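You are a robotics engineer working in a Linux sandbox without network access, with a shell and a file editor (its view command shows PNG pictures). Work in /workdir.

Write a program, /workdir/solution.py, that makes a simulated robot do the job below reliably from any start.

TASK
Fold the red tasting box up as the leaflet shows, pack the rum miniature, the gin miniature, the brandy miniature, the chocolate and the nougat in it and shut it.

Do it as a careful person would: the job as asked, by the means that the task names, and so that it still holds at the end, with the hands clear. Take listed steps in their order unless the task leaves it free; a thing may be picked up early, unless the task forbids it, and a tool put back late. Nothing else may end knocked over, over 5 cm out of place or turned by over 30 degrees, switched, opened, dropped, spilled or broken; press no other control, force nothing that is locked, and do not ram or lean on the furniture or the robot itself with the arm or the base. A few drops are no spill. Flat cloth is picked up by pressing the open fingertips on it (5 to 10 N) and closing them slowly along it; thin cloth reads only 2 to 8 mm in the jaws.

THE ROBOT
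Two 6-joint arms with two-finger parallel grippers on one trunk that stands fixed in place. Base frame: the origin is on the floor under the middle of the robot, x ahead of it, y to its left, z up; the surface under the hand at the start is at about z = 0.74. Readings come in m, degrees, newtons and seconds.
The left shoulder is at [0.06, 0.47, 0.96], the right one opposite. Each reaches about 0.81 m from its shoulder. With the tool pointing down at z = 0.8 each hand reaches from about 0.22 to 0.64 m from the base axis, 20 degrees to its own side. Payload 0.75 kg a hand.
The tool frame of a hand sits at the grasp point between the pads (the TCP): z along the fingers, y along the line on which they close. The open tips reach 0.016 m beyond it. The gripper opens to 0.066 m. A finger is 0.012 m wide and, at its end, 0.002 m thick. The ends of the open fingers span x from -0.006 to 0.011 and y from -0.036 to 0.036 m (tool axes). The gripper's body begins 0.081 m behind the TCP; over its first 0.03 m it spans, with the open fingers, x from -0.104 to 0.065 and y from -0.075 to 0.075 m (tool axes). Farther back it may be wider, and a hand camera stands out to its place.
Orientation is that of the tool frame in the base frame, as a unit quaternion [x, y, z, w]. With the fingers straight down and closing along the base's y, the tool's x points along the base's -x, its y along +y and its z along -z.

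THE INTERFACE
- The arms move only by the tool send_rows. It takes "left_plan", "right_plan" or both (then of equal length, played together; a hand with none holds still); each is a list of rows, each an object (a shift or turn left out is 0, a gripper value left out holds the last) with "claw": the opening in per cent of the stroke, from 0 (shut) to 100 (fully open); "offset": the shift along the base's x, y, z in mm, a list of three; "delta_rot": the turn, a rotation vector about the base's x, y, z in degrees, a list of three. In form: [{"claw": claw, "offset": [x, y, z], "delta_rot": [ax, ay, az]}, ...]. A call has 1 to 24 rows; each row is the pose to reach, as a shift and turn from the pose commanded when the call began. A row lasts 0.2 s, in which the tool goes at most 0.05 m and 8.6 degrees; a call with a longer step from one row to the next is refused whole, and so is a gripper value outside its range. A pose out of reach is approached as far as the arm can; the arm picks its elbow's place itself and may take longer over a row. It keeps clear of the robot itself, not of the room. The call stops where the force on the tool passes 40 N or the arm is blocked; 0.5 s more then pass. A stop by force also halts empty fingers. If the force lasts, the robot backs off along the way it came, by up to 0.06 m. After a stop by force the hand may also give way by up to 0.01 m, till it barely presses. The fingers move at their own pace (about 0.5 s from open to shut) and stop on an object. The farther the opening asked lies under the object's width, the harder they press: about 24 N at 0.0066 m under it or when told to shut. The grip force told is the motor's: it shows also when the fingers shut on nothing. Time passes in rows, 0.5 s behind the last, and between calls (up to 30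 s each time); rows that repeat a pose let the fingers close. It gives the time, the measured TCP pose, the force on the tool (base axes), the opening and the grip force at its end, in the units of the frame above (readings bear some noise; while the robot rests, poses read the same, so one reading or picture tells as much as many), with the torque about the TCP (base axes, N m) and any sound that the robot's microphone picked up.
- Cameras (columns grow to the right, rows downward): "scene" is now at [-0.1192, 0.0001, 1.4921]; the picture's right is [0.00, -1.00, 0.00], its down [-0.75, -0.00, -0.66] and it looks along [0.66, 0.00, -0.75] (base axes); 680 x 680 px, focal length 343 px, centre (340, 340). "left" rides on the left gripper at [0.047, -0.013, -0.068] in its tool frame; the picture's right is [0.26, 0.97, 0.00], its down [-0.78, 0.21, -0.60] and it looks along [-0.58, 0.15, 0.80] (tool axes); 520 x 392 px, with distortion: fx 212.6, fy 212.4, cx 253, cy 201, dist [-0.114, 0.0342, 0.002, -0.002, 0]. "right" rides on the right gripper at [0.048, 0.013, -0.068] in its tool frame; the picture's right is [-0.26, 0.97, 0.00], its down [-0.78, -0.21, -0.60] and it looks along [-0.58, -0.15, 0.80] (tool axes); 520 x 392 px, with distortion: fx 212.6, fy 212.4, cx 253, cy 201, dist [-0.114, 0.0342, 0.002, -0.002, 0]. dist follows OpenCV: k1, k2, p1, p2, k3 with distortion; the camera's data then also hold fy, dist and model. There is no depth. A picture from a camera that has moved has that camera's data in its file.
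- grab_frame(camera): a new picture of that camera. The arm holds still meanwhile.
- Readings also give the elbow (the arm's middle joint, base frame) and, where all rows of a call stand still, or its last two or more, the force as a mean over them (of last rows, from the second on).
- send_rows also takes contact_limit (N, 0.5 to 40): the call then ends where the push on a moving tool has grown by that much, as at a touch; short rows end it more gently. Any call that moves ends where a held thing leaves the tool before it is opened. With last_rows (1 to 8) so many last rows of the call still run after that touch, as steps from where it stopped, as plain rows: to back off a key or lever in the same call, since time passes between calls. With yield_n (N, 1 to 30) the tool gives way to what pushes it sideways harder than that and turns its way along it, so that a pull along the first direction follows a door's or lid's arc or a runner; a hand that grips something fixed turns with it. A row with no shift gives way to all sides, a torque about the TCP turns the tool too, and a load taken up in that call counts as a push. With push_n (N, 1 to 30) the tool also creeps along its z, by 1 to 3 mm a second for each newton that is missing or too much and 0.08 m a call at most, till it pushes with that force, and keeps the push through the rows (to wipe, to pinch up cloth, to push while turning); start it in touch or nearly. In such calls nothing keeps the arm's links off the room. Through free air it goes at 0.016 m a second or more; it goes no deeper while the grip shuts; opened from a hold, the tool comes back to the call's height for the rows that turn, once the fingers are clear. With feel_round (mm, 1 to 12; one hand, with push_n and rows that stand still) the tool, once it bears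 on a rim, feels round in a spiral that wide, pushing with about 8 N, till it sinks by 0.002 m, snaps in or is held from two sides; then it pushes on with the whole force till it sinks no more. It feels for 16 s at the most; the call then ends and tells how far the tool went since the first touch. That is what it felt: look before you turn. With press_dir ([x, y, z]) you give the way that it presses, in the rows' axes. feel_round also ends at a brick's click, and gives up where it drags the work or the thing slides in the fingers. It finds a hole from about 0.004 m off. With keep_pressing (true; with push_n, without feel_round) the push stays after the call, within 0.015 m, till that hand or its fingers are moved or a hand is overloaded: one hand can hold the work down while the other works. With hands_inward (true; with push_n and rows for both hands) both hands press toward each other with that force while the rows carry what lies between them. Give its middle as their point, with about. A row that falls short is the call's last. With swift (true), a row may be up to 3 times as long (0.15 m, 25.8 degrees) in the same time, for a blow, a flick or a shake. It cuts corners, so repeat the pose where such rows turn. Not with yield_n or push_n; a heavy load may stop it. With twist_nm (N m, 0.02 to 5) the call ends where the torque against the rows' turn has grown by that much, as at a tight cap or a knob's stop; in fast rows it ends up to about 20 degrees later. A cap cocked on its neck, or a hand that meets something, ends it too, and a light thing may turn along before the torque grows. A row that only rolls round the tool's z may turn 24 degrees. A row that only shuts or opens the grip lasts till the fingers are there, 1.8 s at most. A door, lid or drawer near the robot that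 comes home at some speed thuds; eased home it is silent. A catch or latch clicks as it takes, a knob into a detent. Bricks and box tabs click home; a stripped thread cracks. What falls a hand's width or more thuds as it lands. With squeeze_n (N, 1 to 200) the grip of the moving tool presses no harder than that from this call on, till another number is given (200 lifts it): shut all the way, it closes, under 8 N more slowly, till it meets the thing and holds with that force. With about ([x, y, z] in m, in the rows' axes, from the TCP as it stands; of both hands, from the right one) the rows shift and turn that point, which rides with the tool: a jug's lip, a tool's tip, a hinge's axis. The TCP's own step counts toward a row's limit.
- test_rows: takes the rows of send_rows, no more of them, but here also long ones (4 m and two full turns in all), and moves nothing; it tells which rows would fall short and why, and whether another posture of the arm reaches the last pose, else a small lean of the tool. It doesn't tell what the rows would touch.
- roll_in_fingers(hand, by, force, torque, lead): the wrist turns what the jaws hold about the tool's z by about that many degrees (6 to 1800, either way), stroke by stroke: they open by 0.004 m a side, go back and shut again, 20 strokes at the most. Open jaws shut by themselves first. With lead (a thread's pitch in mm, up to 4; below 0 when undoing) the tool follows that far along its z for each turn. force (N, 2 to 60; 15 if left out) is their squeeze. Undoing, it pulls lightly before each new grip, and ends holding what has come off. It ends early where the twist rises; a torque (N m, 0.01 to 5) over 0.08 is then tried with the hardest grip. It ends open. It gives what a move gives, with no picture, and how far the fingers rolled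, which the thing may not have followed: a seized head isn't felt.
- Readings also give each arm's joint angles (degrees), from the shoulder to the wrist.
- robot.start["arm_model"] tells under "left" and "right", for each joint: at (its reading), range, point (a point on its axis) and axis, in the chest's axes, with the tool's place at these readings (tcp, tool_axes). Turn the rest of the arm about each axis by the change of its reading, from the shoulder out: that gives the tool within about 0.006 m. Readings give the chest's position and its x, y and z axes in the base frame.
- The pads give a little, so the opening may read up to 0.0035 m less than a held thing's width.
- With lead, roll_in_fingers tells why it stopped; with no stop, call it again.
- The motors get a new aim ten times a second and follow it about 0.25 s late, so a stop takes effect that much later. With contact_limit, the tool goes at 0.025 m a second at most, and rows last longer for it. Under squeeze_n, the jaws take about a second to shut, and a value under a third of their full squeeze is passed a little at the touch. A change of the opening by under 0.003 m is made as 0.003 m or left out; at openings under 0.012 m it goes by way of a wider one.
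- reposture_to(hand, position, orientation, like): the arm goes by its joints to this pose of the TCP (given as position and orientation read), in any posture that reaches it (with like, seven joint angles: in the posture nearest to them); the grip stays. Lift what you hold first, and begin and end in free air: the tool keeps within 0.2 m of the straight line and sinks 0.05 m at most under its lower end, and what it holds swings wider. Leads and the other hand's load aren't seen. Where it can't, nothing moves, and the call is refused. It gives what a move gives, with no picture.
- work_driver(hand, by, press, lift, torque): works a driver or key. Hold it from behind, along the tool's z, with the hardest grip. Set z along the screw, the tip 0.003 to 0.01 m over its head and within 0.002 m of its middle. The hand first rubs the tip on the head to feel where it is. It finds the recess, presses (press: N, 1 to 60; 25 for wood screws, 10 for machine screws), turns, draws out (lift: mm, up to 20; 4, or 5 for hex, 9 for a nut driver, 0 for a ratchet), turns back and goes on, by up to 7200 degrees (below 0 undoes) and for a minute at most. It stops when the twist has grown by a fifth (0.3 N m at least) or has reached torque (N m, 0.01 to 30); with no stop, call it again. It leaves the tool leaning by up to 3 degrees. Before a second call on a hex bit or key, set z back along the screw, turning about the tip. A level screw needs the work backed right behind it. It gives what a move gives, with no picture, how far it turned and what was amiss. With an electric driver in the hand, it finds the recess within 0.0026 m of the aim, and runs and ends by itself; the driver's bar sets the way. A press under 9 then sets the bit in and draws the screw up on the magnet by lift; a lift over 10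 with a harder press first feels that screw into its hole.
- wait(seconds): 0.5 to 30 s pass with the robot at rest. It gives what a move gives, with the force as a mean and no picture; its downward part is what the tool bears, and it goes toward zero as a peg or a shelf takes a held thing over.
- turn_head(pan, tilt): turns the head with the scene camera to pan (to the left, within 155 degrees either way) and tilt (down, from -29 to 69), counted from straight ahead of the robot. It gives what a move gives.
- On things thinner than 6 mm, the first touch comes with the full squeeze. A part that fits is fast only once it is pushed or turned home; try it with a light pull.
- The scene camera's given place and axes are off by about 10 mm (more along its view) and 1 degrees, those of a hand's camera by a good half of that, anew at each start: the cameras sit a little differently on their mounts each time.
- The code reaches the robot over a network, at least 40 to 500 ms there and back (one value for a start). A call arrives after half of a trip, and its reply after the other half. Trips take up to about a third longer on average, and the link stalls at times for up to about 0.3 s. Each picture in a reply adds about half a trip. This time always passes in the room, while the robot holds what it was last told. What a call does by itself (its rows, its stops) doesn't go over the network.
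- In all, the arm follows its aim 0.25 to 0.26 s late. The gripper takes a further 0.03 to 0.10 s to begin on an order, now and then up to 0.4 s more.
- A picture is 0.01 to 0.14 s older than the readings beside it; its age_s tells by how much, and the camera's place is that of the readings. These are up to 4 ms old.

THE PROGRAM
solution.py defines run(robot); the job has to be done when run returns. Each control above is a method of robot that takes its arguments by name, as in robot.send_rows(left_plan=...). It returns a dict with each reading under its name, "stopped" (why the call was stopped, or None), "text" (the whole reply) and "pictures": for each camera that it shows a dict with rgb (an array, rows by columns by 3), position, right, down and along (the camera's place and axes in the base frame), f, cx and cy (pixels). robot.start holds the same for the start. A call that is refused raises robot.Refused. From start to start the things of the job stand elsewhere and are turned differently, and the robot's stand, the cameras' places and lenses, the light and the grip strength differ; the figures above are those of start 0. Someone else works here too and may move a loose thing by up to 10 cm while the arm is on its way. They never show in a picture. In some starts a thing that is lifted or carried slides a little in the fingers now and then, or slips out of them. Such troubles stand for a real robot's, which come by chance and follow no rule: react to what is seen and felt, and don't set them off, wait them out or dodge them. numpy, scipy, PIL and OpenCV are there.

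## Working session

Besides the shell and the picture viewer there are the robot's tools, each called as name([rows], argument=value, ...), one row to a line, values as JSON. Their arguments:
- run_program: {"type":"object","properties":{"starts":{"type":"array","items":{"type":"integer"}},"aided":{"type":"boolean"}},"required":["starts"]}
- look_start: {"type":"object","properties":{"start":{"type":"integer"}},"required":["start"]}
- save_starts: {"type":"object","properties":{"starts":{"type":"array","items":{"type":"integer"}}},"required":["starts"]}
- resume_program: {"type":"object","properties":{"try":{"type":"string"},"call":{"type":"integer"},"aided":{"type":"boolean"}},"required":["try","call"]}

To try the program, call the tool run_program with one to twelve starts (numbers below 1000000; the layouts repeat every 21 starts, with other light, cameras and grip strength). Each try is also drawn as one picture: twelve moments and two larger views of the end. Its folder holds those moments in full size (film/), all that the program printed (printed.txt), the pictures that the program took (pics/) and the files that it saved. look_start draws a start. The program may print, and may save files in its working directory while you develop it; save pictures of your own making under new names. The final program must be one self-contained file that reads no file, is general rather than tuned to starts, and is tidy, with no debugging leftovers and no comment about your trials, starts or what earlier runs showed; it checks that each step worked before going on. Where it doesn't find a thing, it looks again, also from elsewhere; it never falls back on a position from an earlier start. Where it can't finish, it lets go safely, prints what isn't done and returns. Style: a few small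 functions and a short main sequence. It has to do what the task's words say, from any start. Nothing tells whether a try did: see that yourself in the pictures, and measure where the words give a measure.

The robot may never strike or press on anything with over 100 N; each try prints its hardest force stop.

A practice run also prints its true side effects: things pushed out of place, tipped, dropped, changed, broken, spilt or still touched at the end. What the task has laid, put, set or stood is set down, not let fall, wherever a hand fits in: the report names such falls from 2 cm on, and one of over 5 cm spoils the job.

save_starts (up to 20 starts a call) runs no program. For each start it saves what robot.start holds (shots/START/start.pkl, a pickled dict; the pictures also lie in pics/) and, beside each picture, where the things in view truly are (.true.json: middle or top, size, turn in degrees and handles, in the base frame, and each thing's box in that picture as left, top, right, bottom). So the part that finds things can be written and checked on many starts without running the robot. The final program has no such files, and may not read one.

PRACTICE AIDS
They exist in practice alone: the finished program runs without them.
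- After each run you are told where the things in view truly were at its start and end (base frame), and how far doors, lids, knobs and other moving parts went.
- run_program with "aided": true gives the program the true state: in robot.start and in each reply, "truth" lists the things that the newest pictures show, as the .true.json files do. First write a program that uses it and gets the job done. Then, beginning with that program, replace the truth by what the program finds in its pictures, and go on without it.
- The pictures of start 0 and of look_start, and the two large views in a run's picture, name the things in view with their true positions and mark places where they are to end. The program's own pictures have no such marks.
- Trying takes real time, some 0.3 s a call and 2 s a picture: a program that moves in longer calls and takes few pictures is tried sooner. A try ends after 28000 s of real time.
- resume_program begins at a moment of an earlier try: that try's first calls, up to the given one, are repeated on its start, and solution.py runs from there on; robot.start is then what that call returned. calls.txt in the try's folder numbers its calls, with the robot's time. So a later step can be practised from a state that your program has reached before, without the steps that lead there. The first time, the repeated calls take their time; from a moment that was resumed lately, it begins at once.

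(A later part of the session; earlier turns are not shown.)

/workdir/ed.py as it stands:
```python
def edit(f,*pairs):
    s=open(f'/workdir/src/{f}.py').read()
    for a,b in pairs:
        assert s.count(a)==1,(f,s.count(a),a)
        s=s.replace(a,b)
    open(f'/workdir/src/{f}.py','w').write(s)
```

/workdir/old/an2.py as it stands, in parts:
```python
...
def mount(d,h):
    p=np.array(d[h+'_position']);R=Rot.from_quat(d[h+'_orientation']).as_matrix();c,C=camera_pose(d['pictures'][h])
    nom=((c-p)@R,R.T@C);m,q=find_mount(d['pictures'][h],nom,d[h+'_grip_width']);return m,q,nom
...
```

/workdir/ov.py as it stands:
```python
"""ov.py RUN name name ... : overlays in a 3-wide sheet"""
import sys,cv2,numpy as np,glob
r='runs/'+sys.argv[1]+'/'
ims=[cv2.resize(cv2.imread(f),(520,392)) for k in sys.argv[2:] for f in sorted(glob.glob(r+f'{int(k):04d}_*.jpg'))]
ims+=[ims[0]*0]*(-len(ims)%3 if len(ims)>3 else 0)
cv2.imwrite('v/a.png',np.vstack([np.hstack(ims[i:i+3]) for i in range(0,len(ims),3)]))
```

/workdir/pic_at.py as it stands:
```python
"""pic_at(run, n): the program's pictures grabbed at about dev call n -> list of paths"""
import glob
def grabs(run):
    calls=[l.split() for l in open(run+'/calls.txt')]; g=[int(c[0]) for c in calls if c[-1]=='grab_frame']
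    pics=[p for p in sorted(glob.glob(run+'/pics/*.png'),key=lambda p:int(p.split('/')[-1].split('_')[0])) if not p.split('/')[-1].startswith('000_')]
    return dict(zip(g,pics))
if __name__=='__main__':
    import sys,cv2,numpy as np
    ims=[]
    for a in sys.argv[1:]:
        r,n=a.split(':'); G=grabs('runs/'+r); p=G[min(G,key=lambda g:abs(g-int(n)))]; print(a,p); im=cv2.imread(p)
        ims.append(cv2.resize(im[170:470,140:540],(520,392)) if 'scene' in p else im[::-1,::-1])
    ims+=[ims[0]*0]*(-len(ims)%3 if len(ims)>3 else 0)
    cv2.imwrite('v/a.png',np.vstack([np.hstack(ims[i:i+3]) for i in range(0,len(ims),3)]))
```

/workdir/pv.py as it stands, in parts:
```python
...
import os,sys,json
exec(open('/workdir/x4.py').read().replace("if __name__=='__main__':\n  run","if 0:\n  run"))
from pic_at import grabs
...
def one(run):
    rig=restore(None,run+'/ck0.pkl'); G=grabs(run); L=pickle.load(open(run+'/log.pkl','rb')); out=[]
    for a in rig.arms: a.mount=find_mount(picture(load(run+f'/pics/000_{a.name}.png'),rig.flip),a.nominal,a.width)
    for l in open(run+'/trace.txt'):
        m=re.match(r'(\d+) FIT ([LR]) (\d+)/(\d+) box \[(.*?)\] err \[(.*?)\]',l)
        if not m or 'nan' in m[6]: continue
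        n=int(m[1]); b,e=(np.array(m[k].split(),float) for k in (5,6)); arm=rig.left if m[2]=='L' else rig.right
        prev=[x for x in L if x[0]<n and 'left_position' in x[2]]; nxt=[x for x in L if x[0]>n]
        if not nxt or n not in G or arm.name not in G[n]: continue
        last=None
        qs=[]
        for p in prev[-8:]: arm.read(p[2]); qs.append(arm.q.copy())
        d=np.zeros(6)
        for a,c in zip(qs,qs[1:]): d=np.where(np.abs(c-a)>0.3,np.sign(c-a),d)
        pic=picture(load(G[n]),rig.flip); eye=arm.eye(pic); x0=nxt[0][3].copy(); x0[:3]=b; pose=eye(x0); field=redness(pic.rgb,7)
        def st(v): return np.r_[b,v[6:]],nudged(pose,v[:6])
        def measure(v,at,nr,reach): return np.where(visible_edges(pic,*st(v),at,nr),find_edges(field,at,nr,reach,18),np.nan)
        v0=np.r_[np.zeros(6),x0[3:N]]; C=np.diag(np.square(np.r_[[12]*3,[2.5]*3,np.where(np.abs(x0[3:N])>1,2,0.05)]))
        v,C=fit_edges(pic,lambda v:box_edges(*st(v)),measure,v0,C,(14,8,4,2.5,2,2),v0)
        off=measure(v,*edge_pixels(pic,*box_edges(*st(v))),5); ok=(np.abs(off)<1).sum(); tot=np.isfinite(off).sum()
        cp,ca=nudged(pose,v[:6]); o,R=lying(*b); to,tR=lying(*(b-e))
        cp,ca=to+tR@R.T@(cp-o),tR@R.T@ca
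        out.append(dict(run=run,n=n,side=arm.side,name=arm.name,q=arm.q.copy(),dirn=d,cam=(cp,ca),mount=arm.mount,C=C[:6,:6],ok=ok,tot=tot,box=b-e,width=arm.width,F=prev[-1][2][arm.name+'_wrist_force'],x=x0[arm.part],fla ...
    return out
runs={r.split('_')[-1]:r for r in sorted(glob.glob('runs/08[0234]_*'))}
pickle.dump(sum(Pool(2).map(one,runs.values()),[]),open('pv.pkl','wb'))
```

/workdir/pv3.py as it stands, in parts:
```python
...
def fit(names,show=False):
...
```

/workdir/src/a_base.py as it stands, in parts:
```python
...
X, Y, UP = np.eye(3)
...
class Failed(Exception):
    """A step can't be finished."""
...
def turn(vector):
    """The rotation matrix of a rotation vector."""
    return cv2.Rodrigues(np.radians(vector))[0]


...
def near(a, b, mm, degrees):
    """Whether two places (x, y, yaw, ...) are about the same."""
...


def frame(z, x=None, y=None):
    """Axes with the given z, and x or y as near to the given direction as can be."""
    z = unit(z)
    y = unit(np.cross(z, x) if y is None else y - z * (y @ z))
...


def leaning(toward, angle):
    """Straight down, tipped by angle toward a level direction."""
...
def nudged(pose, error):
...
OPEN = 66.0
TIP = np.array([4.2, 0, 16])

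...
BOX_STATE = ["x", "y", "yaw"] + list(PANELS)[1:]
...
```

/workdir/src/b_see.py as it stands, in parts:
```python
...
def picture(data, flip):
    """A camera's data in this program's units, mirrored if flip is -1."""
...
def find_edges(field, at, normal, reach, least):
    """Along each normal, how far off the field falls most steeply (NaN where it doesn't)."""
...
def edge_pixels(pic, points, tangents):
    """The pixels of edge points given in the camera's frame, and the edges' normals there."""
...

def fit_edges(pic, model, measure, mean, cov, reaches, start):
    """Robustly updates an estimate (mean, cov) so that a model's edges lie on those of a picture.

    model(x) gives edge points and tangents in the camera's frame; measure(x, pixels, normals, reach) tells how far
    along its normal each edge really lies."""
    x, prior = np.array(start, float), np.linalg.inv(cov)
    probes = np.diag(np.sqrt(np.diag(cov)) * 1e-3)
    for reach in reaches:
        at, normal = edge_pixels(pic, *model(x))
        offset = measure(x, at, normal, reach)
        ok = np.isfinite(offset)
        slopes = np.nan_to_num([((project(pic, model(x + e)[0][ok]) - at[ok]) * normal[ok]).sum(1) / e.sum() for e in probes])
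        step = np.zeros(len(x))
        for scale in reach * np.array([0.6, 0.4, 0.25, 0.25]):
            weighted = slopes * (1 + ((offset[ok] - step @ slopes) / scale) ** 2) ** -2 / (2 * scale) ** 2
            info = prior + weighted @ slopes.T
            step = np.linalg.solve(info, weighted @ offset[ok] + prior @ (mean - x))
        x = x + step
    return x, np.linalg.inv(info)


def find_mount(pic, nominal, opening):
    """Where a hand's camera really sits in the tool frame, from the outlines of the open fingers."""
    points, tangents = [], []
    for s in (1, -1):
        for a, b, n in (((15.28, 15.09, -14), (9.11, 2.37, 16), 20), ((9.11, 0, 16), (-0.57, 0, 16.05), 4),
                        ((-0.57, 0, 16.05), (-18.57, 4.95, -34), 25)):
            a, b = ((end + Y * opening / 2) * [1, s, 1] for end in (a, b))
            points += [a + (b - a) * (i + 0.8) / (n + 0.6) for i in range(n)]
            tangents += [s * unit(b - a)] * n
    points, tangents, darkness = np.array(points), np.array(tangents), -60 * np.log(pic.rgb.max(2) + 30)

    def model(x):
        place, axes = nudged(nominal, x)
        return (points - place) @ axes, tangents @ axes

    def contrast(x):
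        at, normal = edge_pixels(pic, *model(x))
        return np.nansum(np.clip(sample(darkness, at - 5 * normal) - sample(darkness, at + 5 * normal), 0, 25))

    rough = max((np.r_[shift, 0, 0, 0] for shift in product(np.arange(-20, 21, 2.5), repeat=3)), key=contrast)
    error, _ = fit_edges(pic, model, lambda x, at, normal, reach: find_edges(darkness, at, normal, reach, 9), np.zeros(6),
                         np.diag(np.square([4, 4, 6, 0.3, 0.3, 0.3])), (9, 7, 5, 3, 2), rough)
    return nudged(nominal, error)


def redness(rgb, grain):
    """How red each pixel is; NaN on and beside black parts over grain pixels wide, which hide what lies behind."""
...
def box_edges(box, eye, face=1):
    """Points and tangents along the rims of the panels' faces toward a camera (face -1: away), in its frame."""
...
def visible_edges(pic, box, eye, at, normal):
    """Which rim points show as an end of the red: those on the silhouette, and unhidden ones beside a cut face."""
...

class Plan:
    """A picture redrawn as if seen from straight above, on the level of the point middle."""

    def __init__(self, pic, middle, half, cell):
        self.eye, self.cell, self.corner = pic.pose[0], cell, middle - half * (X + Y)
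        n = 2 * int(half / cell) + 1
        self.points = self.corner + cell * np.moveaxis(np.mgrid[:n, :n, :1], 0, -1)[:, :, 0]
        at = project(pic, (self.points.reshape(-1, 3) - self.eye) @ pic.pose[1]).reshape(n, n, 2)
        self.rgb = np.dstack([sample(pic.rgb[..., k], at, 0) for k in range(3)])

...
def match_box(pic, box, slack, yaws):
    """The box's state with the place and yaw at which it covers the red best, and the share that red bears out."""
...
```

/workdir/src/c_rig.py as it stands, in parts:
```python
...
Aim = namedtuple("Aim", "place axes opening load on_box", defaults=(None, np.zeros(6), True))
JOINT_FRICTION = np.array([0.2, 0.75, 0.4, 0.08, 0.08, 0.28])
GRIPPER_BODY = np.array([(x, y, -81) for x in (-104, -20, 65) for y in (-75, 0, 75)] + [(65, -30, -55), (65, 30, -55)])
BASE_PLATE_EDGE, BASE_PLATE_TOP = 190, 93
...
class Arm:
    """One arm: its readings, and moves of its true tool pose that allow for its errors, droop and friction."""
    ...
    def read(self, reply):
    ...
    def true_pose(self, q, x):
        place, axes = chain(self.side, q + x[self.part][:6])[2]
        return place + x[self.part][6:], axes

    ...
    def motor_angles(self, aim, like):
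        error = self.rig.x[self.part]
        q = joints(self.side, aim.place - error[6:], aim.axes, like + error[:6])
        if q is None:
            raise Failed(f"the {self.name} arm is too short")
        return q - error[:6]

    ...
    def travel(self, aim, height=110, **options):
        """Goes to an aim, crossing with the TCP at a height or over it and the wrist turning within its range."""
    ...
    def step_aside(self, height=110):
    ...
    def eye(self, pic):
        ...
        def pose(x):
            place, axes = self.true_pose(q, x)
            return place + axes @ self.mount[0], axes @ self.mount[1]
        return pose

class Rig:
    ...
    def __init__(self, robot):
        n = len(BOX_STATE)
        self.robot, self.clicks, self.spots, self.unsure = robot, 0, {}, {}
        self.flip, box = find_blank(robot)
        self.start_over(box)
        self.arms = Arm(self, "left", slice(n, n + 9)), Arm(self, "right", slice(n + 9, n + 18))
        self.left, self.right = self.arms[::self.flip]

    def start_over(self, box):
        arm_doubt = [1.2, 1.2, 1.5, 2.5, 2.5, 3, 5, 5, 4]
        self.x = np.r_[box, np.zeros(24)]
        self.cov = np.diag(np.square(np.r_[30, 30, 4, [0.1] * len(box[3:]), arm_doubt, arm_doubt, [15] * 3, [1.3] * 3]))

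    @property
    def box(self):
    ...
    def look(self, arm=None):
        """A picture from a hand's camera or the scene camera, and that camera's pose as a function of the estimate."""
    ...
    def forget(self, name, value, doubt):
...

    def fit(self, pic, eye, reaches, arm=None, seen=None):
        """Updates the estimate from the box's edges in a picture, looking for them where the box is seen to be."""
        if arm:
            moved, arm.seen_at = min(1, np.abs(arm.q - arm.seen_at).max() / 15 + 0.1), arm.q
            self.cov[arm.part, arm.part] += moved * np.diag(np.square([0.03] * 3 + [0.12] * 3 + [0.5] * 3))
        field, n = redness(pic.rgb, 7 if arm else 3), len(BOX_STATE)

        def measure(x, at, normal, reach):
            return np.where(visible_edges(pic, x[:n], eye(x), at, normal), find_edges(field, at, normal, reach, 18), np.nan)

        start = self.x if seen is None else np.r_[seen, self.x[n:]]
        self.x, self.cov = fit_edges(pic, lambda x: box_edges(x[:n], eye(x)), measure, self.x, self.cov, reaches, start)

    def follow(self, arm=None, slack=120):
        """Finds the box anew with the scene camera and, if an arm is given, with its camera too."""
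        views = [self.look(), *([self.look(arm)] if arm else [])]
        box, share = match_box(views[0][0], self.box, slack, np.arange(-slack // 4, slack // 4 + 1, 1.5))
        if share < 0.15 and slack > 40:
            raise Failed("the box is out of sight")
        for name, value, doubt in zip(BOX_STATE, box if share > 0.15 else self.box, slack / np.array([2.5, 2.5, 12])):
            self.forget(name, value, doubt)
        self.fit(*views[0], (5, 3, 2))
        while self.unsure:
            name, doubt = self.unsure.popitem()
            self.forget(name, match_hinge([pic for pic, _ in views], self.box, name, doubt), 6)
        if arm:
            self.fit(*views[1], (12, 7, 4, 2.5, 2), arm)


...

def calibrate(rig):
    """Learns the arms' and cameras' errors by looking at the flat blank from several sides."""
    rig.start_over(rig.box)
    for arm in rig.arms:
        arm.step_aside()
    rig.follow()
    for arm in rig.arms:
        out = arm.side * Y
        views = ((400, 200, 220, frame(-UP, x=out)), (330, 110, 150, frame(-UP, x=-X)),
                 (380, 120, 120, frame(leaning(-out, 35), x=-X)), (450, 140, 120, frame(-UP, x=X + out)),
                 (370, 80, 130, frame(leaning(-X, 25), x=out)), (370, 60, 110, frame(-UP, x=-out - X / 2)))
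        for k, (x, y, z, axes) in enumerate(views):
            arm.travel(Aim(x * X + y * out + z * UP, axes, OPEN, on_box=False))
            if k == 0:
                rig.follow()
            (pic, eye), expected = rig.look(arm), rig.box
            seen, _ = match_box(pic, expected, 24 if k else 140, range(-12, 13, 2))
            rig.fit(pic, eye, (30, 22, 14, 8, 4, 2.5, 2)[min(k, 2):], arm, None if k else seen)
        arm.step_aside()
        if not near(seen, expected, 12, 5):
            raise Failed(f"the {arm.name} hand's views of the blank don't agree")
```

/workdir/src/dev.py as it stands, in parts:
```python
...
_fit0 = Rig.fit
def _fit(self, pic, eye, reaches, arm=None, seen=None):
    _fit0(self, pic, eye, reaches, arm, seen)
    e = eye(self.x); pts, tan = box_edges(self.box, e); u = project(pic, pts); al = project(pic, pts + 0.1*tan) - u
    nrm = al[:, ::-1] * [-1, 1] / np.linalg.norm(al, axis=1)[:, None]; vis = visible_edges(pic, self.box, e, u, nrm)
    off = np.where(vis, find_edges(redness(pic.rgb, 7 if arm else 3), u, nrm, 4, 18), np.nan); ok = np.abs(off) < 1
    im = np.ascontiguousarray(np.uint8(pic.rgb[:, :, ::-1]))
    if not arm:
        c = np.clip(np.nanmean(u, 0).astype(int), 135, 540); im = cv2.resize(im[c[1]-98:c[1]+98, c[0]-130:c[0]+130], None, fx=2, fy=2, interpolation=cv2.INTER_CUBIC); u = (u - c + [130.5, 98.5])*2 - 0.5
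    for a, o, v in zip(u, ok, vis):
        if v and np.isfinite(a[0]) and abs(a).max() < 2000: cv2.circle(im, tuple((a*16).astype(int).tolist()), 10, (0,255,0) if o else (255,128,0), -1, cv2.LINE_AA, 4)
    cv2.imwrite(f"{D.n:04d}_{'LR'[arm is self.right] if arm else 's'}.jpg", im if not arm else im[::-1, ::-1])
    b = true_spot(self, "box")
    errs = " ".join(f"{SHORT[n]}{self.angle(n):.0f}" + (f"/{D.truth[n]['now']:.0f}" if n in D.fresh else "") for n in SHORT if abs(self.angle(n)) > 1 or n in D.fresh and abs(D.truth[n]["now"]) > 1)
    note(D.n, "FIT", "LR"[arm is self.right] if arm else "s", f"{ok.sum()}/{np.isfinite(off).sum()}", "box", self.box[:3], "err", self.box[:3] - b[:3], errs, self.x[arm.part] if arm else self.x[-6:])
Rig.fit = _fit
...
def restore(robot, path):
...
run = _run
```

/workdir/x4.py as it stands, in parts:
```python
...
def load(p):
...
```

```bash
cd /workdir
python3 - <<'EOF'
from ed import edit
edit('a_base',('TIP = np.array([4.2, 0, 16])','TIP = np.array([3.2, 0, 15.5])'))
edit('b_see',
('''(((15.28, 15.09, -14), (9.11, 2.37, 16), 20), ((9.11, 0, 16), (-0.57, 0, 16.05), 4),
                        ((-0.57, 0, 16.05), (-18.57, 4.95, -34), 25)):''','''(((14.28, 15.09, -14.5), (8.11, 2.37, 15.5), 20), ((8.11, 0, 15.5), (-1.57, 0, 15.55), 4),
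                        ((-1.57, 0, 15.55), (-19.57, 4.95, -34.5), 25)):'''),
('''def fit_edges(pic, model, measure, mean, cov, reaches, start):
    """Robustly updates an estimate (mean, cov) so that a model's edges lie on those of a picture.
''','''def fit_edges(pic, model, measure, x, mean, cov, reaches):
    """Robustly updates an estimate (mean, cov), from a guess x on, so that a model's edges lie on those of a picture.
'''),
('''    along its normal each edge really lies."""
    x, prior = np.array(start, float), np.linalg.inv(cov)
    probes = np.diag(np.sqrt(np.diag(cov)) * 1e-3)
''','''    along its normal each edge really lies."""
    prior, probes = np.linalg.inv(cov), np.diag(np.sqrt(np.diag(cov)) * 1e-3)
'''),
('''    error, _ = fit_edges(pic, model, lambda x, at, normal, reach: find_edges(darkness, at, normal, reach, 9), np.zeros(6),
                         np.diag(np.square([4, 4, 6, 0.3, 0.3, 0.3])), (9, 7, 5, 3, 2), rough)
''','''    error, _ = fit_edges(pic, model, lambda x, at, normal, reach: find_edges(darkness, at, normal, reach, 9), rough,
                         np.zeros(6), np.diag(np.square([5, 5, 6, 0.3, 0.3, 0.3])), (9, 7, 5, 3, 2))
'''),
('''class Plan:
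''','''def fit_box(views, mean, cov, reaches):
    """Updates an estimate from the box's edges in views of one camera; also tells for each the share of edges that fit.

    A view is a picture and its camera's pose as a function of the estimate, which begins with the box's state."""
    n, lens = len(BOX_STATE), views[0][0]
    fields = [redness(pic.rgb, 7 if pic.close else 3) for pic, _ in views]

    def model(x):
        return np.hstack([box_edges(x[:n], eye(x)) for _, eye in views])

    def measure(x, at, normal, reach):
        parts = zip(views, fields, np.split(at, len(views)), np.split(normal, len(views)))
        return np.hstack([np.where(visible_edges(pic, x[:n], eye(x), *edges), find_edges(field, *edges, reach, 18), np.nan)
                          for (pic, eye), field, *edges in parts])

    x, cov = fit_edges(lens, model, measure, mean, mean, cov, reaches)
    offsets = measure(x, *edge_pixels(lens, *model(x)), 12).reshape(len(views), -1)
    return x, cov, (np.abs(offsets) < 3).sum(1) / (np.isfinite(offsets).sum(1) + 1)


class Plan:
'''))
edit('c_rig',
('return place + x[self.part][6:], axes','return place + x[self.part][6:9], axes'),
('aim.place - error[6:], aim.axes','aim.place - error[6:9], aim.axes'),
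('''            place, axes = self.true_pose(q, x)
            return place''','''            place, axes = self.true_pose(q, x)
            axes = axes @ turn([*x[self.part][9:], 0])
            return place'''),
('''slice(n, n + 9)), Arm(self, "right", slice(n + 9, n + 18))''','''slice(n, n + 11)), Arm(self, "right", slice(n + 11, n + 22))'''),
('''        arm_doubt = [1.2, 1.2, 1.5, 2.5, 2.5, 3, 5, 5, 4]
        self.x = np.r_[box, np.zeros(24)]
        self.cov = np.diag(np.square(np.r_[30, 30, 4, [0.1] * len(box[3:]), arm_doubt, arm_doubt, [15] * 3, [1.3] * 3]))
''','''        self.x = np.r_[box, np.zeros(28)]
        self.cov = np.diag(np.square(np.r_[30, 30, 4, [0.1] * len(box[3:]), ARM_DOUBT, ARM_DOUBT, [15] * 3, [1.3] * 3]))
'''),
('''GRIPPER_BODY =''','''# An arm's errors are its joints' offsets, its shoulder's shift and its camera's tilt: how large, and how much a move adds.
ARM_DOUBT = [1.2, 0.5, 0.6, 3.5, 2.2, 3, 7, 5, 2, 0.3, 0.3]
ARM_DRIFT = [0.03] * 3 + [0.12] * 3 + [0.5, 0.5, 0.3, 0, 0]
GRIPPER_BODY ='''),
('''    def fit(self, pic, eye, reaches, arm=None, seen=None):
        """Updates the estimate from the box's edges in a picture, looking for them where the box is seen to be."""
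        if arm:
            moved, arm.seen_at = min(1, np.abs(arm.q - arm.seen_at).max() / 15 + 0.1), arm.q
            self.cov[arm.part, arm.part] += moved * np.diag(np.square([0.03] * 3 + [0.12] * 3 + [0.5] * 3))
        field, n = redness(pic.rgb, 7 if arm else 3), len(BOX_STATE)

        def measure(x, at, normal, reach):
            return np.where(visible_edges(pic, x[:n], eye(x), at, normal), find_edges(field, at, normal, reach, 18), np.nan)

        start = self.x if seen is None else np.r_[seen, self.x[n:]]
        self.x, self.cov = fit_edges(pic, lambda x: box_edges(x[:n], eye(x)), measure, self.x, self.cov, reaches, start)
''','''    def fit(self, views, reaches, arm=None):
        if arm:
            moved, arm.seen_at = min(1, np.abs(arm.q - arm.seen_at).max() / 15 + 0.1), arm.q
            self.cov[arm.part, arm.part] += moved * np.diag(np.square(ARM_DRIFT))
        self.x, self.cov, shares = fit_box(views, self.x, self.cov, reaches)
        return shares
'''),
('self.fit(*views[0], (5, 3, 2))','self.fit(views[:1], (5, 3, 2))'),
('self.fit(*views[1], (12, 7, 4, 2.5, 2), arm)','self.fit(views[1:], (12, 7, 4, 2.5, 2), arm)'),
('''    rig.start_over(rig.box)
    for arm in rig.arms:
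        arm.step_aside()
    rig.follow()
    for arm in rig.arms:
        out = arm.side * Y
        views = ((400, 200, 220, frame(-UP, x=out)), (330, 110, 150, frame(-UP, x=-X)),
                 (380, 120, 120, frame(leaning(-out, 35), x=-X)), (450, 140, 120, frame(-UP, x=X + out)),
                 (370, 80, 130, frame(leaning(-X, 25), x=out)), (370, 60, 110, frame(-UP, x=-out - X / 2)))
        for k, (x, y, z, axes) in enumerate(views):
            arm.travel(Aim(x * X + y * out + z * UP, axes, OPEN, on_box=False))
            if k == 0:
                rig.follow()
            (pic, eye), expected = rig.look(arm), rig.box
            seen, _ = match_box(pic, expected, 24 if k else 140, range(-12, 13, 2))
            rig.fit(pic, eye, (30, 22, 14, 8, 4, 2.5, 2)[min(k, 2):], arm, None if k else seen)
        arm.step_aside()
        if not near(seen, expected, 12, 5):
            raise Failed(f"the {arm.name} hand's views of the blank don't agree")
''','''    rig.start_over(rig.box)
    for arm in rig.arms:
        arm.step_aside()
    for arm in rig.arms:
        if not any(min(look_round(rig, arm)) > 0.6 for _ in range(2)):
            raise Failed(f"the {arm.name} hand's views of the blank don't agree")
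'''),
('''def calibrate(rig):
''','''def look_round(rig, arm):
    """Fits the estimate to a hand's views from several sides; tells how well each of them then fits."""
    out, views = arm.side * Y, []
    for x, y, z, axes in ((400, 200, 220, frame(-UP, x=out)), (330, 110, 150, frame(-UP, x=-X)),
                          (380, 120, 120, frame(leaning(-out, 35), x=-X)), (450, 140, 120, frame(-UP, x=X + out)),
                          (370, 80, 130, frame(leaning(-X, 25), x=out)), (370, 60, 110, frame(-UP, x=-out - X / 2))):
        arm.travel(Aim(x * X + y * out + z * UP, axes, OPEN, on_box=False))
        views.append(rig.look(arm))
    arm.step_aside()
    rig.follow()
    return rig.fit(views, (60, 45, 30, 22, 14, 8, 5, 3, 3), arm)


def calibrate(rig):
'''))
s=open('src/dev.py').read()
s=s.replace('''def _fit(self, pic, eye, reaches, arm=None, seen=None):
    _fit0(self, pic, eye, reaches, arm, seen)
''','''def _fit(self, views, reaches, arm=None):
    shares = _fit0(self, views, reaches, arm)
    for k, (pic, eye) in enumerate(views): _show(self, pic, eye, arm, k, shares[k])
    return shares
def _show(self, pic, eye, arm, k, share):
''').replace('''if arm else 's'}.jpg"''','''if arm else 's'}{k or ''}.jpg"''').replace('''f"{ok.sum()}/{np.isfinite(off).sum()}", "box"''','''f"{ok.sum()}/{np.isfinite(off).sum()}", f"{share:.2f}", "box"''')
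open('src/dev.py','w').write(s)
EOF
grep -n "fit_edges\|\.fit(" src/*.py; cat > joint.py <<'EOF'
"""offline: joint fit of the calibration views"""
import os,sys,json
exec(open('/workdir/x4.py').read().replace("if __name__=='__main__':\n  run","if 0:\n  run"))
from pic_at import grabs
from multiprocessing import Pool
N=len(BOX_STATE); PV=pickle.load(open('pv.pkl','rb'))
def one(run):
    rig=restore(None,run+'/ck0.pkl'); G=sorted(grabs(run).items()); L=[(n,r,x) for n,_,r,x,_ in pickle.load(open(run+'/log.pkl','rb'))]
    for k,a in enumerate(rig.arms): a.mount=find_mount(picture(load(run+f'/pics/000_{a.name}.png'),rig.flip),a.nominal,a.width); a.part=slice(N+11*k,N+11*k+11)
    rig.start_over(rig.box); rng=np.random.default_rng(1); out=run.split('start')[-1]
    for arm in rig.arms:
        g=[(n,p) for n,p in G if arm.name in p][:6]
        if len(g)<6 or g[-1][0]>60: continue
        sc=[(n,p) for n,p in G if 'scene' in p and n<g[0][0]][-1]
        pic=picture(load(sc[1]),rig.flip); eye=lambda x,pic=pic: nudged(pic.pose,x[-6:])
        b,_=match_box(pic._replace(pose=eye(rig.x)),rig.box,120,np.arange(-30,31,1.5))
        for nm,v,d in zip(BOX_STATE,b,(48,48,10)): rig.forget(nm,v,d)
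        rig.x,rig.cov,_=fit_box([(pic,eye)],rig.x,rig.cov,(5,3,2)); views=[]
        for n,p in g:
            arm.read([r for m,r,_ in L if m<n][-1]); pic=picture(load(p),rig.flip); views.append((pic,arm.eye(pic)))
        R=eval(sys.argv[1]); x,c,sh=fit_box(views,rig.x,rig.cov,R); bad=0
        for k in range(int(sys.argv[2])):
            s=x.copy(); s[arm.part][:6]+=rng.choice([-1,1],6)*[1.5,.5,.5,10,5,6]
            x2,_,_=fit_box(views,s,rig.cov,R); bad+=np.abs(x2-x)[arm.part][:6].max()>1.5
        rig.x,rig.cov=x,c
        E=[]
        for v in PV:
            if v['run']==run and v['name']==arm.name and v['n']>60 and v['ok']>max(50,.8*v['tot']):
                cp,ca=v['cam']; A=ca@arm.mount[1].T; tip=cp+A@(TIP-arm.mount[0]); p,A2=arm.true_pose(v['q'],x); E.append(p+A2@TIP-tip)
        out+=f' | {sh.min():.2f} {x[arm.part]} bad{bad}'+(f' E{np.median(E,0)}{np.std(E,0)}' if E else '')
    return re.sub(r'\[ ','[',re.sub(' +',' ',out))
runs={r.split('_')[-1]:r for r in sorted(glob.glob('runs/08[0234]_*'))}
if len(sys.argv)>3: runs={k:v for k,v in runs.items() if k[5:] in sys.argv[3:]}
print(*Pool(2).map(one,runs.values()),sep='\n')
EOF
time python3 joint.py "(60,45,30,22,14,8,5,3,3)" 2
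```

```text
src/b_see.py:51:def fit_edges(pic, model, measure, x, mean, cov, reaches):
src/b_see.py:91:    error, _ = fit_edges(pic, model, lambda x, at, normal, reach: find_edges(darkness, at, normal, reach, 9), rough,
src/b_see.py:148:    x, cov = fit_edges(lens, model, measure, mean, mean, cov, reaches)
src/c_rig.py:283:        self.fit(views[:1], (5, 3, 2))
src/c_rig.py:288:            self.fit(views[1:], (12, 7, 4, 2.5, 2), arm)
src/c_rig.py:315:    return rig.fit(views, (60, 45, 30, 22, 14, 8, 5, 3, 3), arm)
0 | 0.98 [0. -0. 0.1 -1. 2.4 -2.2 1. -1.4 -0.1 -0.1 0.4] bad0 E[-4.9 -4.9 0.1][0.4 1.5 1.8] | 0.88 [-0.1 0.2 -0.2 2.2 -0.6 -2.1 -0.6 0.3 -1.1 -0.2 0. ] bad0 E[1.2 -4.9 -1.3][3.4 0.6 1.3]
1 | 0.96 [-0.8 -0.3 0.1 3. -1.9 1.7 0.1 -0. -0.5 -0. -0.2] bad0 E[6.2 -2.4 0.2][1.3 0.7 1.1] | 0.97 [-0.1 0.4 -0. -2. 1.6 -1.6 2.2 -0.1 1.7 0. 0.2] bad0 E[0.8 -4.3 0.1][0.5 1.4 0.7]
13 | 0.96 [0.3 -0.1 0. 1.9 -2.4 -2.2 -0.2 -1. -0.8 0.2 0.3] bad0 E[2.8 -7.9 0.2][2.2 1.1 0.8] | 0.97 [-0.1 0.6 -0.4 -0.6 -3. 4.1 -3.7 -1.9 1.4 0.2 -0.2] bad0 E[9.2 -3. 0.3][1.5 1. 1.1]
2 | 0.97 [0. -0.1 0.3 1.5 -1.2 -0.5 1.4 -0.4 1.9 -0.2 0.1] bad0 E[1.5 -4. 0.2][1.7 0.9 1.1] | 0.98 [-0.3 -0.2 -0.1 0.3 0.2 1.7 -0.3 -1. -1.2 0. -0.1] bad0 E[1.7 -3.2 0.2][0.7 1.3 0.9]
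5 | 0.98 [1.1 0.5 0. -6.1 -0. -0.2 -2. -0.3 1.5 -0.2 0.1] bad0 E[1.8 5.8 0.4][1.2 4. 1.5] | 0.98 [0.5 0.3 -0.8 -1.4 2.2 4.4 0.9 4.1 -1.4 0. 0.1] bad0 E[-2.6 1.6 -0.5][0.5 0.7 0.4]
9 | 0.98 [-0.3 -0.2 -0. 1.4 0.4 -2.7 -0.2 0.4 -0.8 0.1 0.1] bad0 E[-2.8 -1.7 0.9][0.6 0.8 0.8] | 0.98 [-2.4 -0.6 0.2 10. -2.3 -1.7 0.4 -4.6 1.2 -0.2 -0.2] bad0 E[4.7 7.7 0.3][1. 0.5 1. ]
12 | 0.94 [-0.6 -0.2 0.4 1.6 -1.1 -3.1 0.2 -0.4 -0.6 0.2 0.1] bad0 E[2.3 -1.6 -0.5][0.6 1. 0.4] | 0.97 [0.8 0.2 0.1 -2.8 -1. -4. -0.8 0.4 1.3 -0.3 -0.1] bad0 E[2.8 -3.2 0.1][0.8 1. 0.7]
14 | 0.98 [-0.2 -0. -0.1 -0.5 0.1 -4.9 1.1 0.5 -0.2 0.2 0.3] bad0 E[2.9 1.7 0.7][2.8 1.2 1.8] | 0.99 [0. -0.2 -0.3 0.6 -0.7 5.1 0. 0.6 -0.4 -0.6 0.2] bad0 E[3.9 1. -0.2][1.5 0.6 0.9]
15 | 0.97 [0.4 0.3 -0.1 -1.2 1.4 0.1 0.2 -0.9 0.2 -0. -0.1] bad0 E[-4.5 -1.6 0.4][0.9 0.8 0.9] | 0.97 [0.6 0.6 -0.2 -3. 1.1 0.5 -1.6 1.5 1.6 0.1 -0.2] bad0 E[-3.7 -2.5 -0. ][0.4 1.2 1.1]
16 | 0.97 [0.3 -0.2 0.4 -2.1 0.8 1.7 -0.1 0.4 0.6 -0.3 0.1] bad0 E[-2.5 4.1 0.6][1.6 1.5 1.3] | 0.97 [0.1 0.1 0.1 -1.3 0.8 -2.9 -0.1 2.8 0.8 0.2 -0.1] bad0 E[-2. 1. 0.][0.8 1.7 1.7]
21 | 0.96 [0.1 -0.1 0.2 -0.9 2.3 -2.3 1.4 0.2 0.4 -0. -0.1] bad0 E[-5.4 -2.6 -0.2][0.8 1.4 1.7] | 0.97 [-0.1 0.2 -0.1 2.2 -0.7 -2.6 -0.7 1.1 0.9 0.3 0.2] bad0 E[-2.8 -4.3 0.1][2.1 1. 1. ]
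26 | 0.98 [0.8 0.5 0.1 -6.1 -0. 0. -0.9 -0.9 1.4 -0.3 -0.1] bad0 E[2.5 9.9 0.1][1.8 1.2 0.9] | 0.97 [0.5 0.2 -0.7 -1.5 2.2 4.3 2. 4.3 -1.2 -0.4 0. ] bad0 E[-1.1 2.7 -0.2][1.2 0.8 0.7]
29 | 0.99 [-0.4 -0.1 0.2 3.4 -0.6 -0.9 0.8 -0.1 0.6 0.1 -0.1] bad0 E[-3.5 -6.5 0.4][0.7 1.3 0.8] | 0.98 [-0.4 -0.4 -0. 1.8 0.1 2.9 -1.1 -2.9 -2.2 0.3 0.1] bad0 E[-0.8 -3.1 0.2][0.8 0.7 0.7]
31 | 0.96 [-0.4 0.1 0.5 1.3 -0.5 0.1 -0.7 -0.1 2.6 0.1 0. ] bad0 E[-3.2 -2.6 1. ][1. 1.3 1. ] | 0.99 [0.1 -0.2 -0.2 0.3 -1.2 -1.3 -2.6 -0.6 -1. -0.1 0.4] bad0 E[1.8 0.1 0.7][0.7 0.9 1. ]
32 | 0.97 [0.9 -0.1 0. -1.8 0.9 0.5 0. -0.3 -0.6 -0.1 0. ] bad0 E[-4.1 -0.1 0.4][1.4 1.4 0.9] | 0.96 [0.2 -0.1 0.1 0.4 -1.8 -1.8 -3.2 -0.2 -0.2 -0.3 0.2] bad0 E[0.4 1.6 -0.6][1.8 1. 0.9]
7 | 0.94 [0.5 -0.3 0.4 -2.6 1.8 -3.8 2.5 -1.8 0.5 -0.3 0.1] bad0 E[-2.2 3.1 0.1][1.7 0.9 1.2] | 0.94 [0.1 -0.4 0.1 1.1 1.7 3.1 1.8 0.3 -0.9 0.2 -0.2] bad0 E[-5.1 0.5 0.2][1.3 1. 0.8]
17 | 0.98 [-0.2 0.3 -0. -1.4 1.8 -2.4 1.1 -0.1 0.2 0.2 -0.1] bad0 E[-1.3 3.5 -0.1][1.5 0.6 1. ] | 0.97 [-0.4 -0.2 0.2 2.9 -0.6 -0.6 1.2 -1.1 0.4 0.1 -0.1] bad0 E[-0.1 4.5 0.1][1.3 1.6 2.5]
18 | 0.99 [0.2 0.6 -0.1 -3.8 2.3 0.4 2.4 0.6 1.9 0.2 -0.1] bad0 E[-0.2 -9.5 0. ][1.8 1.9 1. ] | 0.98 [1. -0.2 0.4 -0.7 -2.2 2.9 -0.4 -1.4 2.3 0.1 0.1] bad0 E[1.4 -4.2 -0.1][2.2 1.6 0.9]
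19 | 0.98 [-0.1 0.1 0.2 -1.1 0.9 2.4 0.9 1.2 0.7 0.1 -0.3] bad0 E[-1.3 4.5 0.3][1. 0.8 0.5] | 0.98 [1. -0.1 -0.3 -2.8 1.4 -1.8 0.2 2.3 -0.9 -0.1 0.2] bad0 E[-3. -0.7 -0.2][0.9 0.6 0.8]
20 | 0.99 [-0. -0.3 0.5 0.8 -0.4 2.5 0.9 -0.5 0.2 -0.1 -0.4] bad0 E[-2.2 -1.9 -0.1][0.6 1.6 1. ] | 0.98 [-0.4 -0.4 0.5 0.6 2.1 -2.4 1.7 -1.4 0.5 0.1 0.4] bad0 E[-4.9 -2.6 -0.1][0.6 0.7 0.8]
24 | 0.98 [0.9 0.2 -0.2 -4.1 -1.7 -2.1 -3. -0.2 0. -0.2 0.1] bad0 E[7.6 4.2 0.2][0.6 0.6 0.8] | 0.98 [0.8 0.4 -0.5 -2.2 -1.3 0.2 0.3 1.7 0.4 -0.1 -0.2] bad0 E[6.4 0.9 -0. ][1.4 0.8 1.2]
25 | 0.98 [0.5 0. -0.1 -1.1 -1.5 -1.6 -2.4 -0.4 0.1 -0.2 0.3] bad0 E[2. 0.2 0.6][1.6 0.5 1. ] | 0.98 [0.2 -0.2 0.2 -1.3 1.9 -0.7 1.9 -0.3 -1.4 -0.2 -0.5] bad0 E[-3.5 -3. -0.6][0.9 1.3 0.8]
27 | 0.98 [-0.1 -0.3 0.1 1.5 -3.2 1.4 -0.5 0.2 -0.6 -0.1 0.2] bad0 E[7.9 2.7 0.1][0.7 1.2 2. ] | 0.98 [-0.8 -0.5 0.5 1.2 -0.5 0.1 1.9 1. -0.2 -0. -0.1] bad0 E[5.9 2.6 -0.3][2.9 2.4 1.8]
30 | 0.94 [-0.5 -0.2 0.1 1.5 0.4 -3.2 1.2 -0.7 -0.1 0.4 0.3] bad0 E[0.4 -1. 0.6][1.3 0.8 0.5] | 0.98 [-2.4 -0.6 0. 10. -2.2 -1.4 1.2 -4.7 1.1 0.3 -0.7] bad0 E[7.1 7.2 -0.4][1.5 0.7 0.6]
33 | 0.96 [-0.4 -0.2 0.3 1.5 -1.1 -3.3 0.1 0.5 -0.3 0.1 -0. ] bad0
34 | 0.97 [0.2 -0.1 0.1 1.9 -2.4 -2. -1.9 0.4 -0.4 0.2 -0.2] bad0 E[1.8 -5.3 0.5][2.6 22.1 1.6] | 0.96 [-0.1 0.6 -0.5 -0.7 -2.9 3.5 -3.8 -0.7 1.4 -0.1 -0.6] bad0 E[9.1 -1.8 -0.4][1. 0.9 0.5]
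36 | 0.97 [-0.1 0.3 -0.1 -1.2 1.5 0.2 -0.1 1. 0.3 -0.1 0.1] bad0 E[-5.5 4.5 3.5][3.5 0.8 2.1] | 0.98 [0.8 0.4 0. -2.9 1. 0.4 -0.1 1.8 2.4 0.1 -0.3] bad0 E[-3.5 -0.7 0.4][1. 1.4 1.5]
39 | 0.97 [0.5 0.2 0.1 -3.8 2.3 0.6 -1.7 -0.2 0.9 0.2 -0.3] bad0 E[-5.7 -7.4 -0. ][0.9 2.6 2.3] | 0.97 [0.9 0.2 0.1 -0.8 -2. 2.9 -2.4 -2.2 2.3 -0.2 0. ] bad0 E[-1.5 -3.8 0.2][0.7 1.7 0.5]
real	4m28.174s
user	8m27.287s
sys	0m4.160s
```

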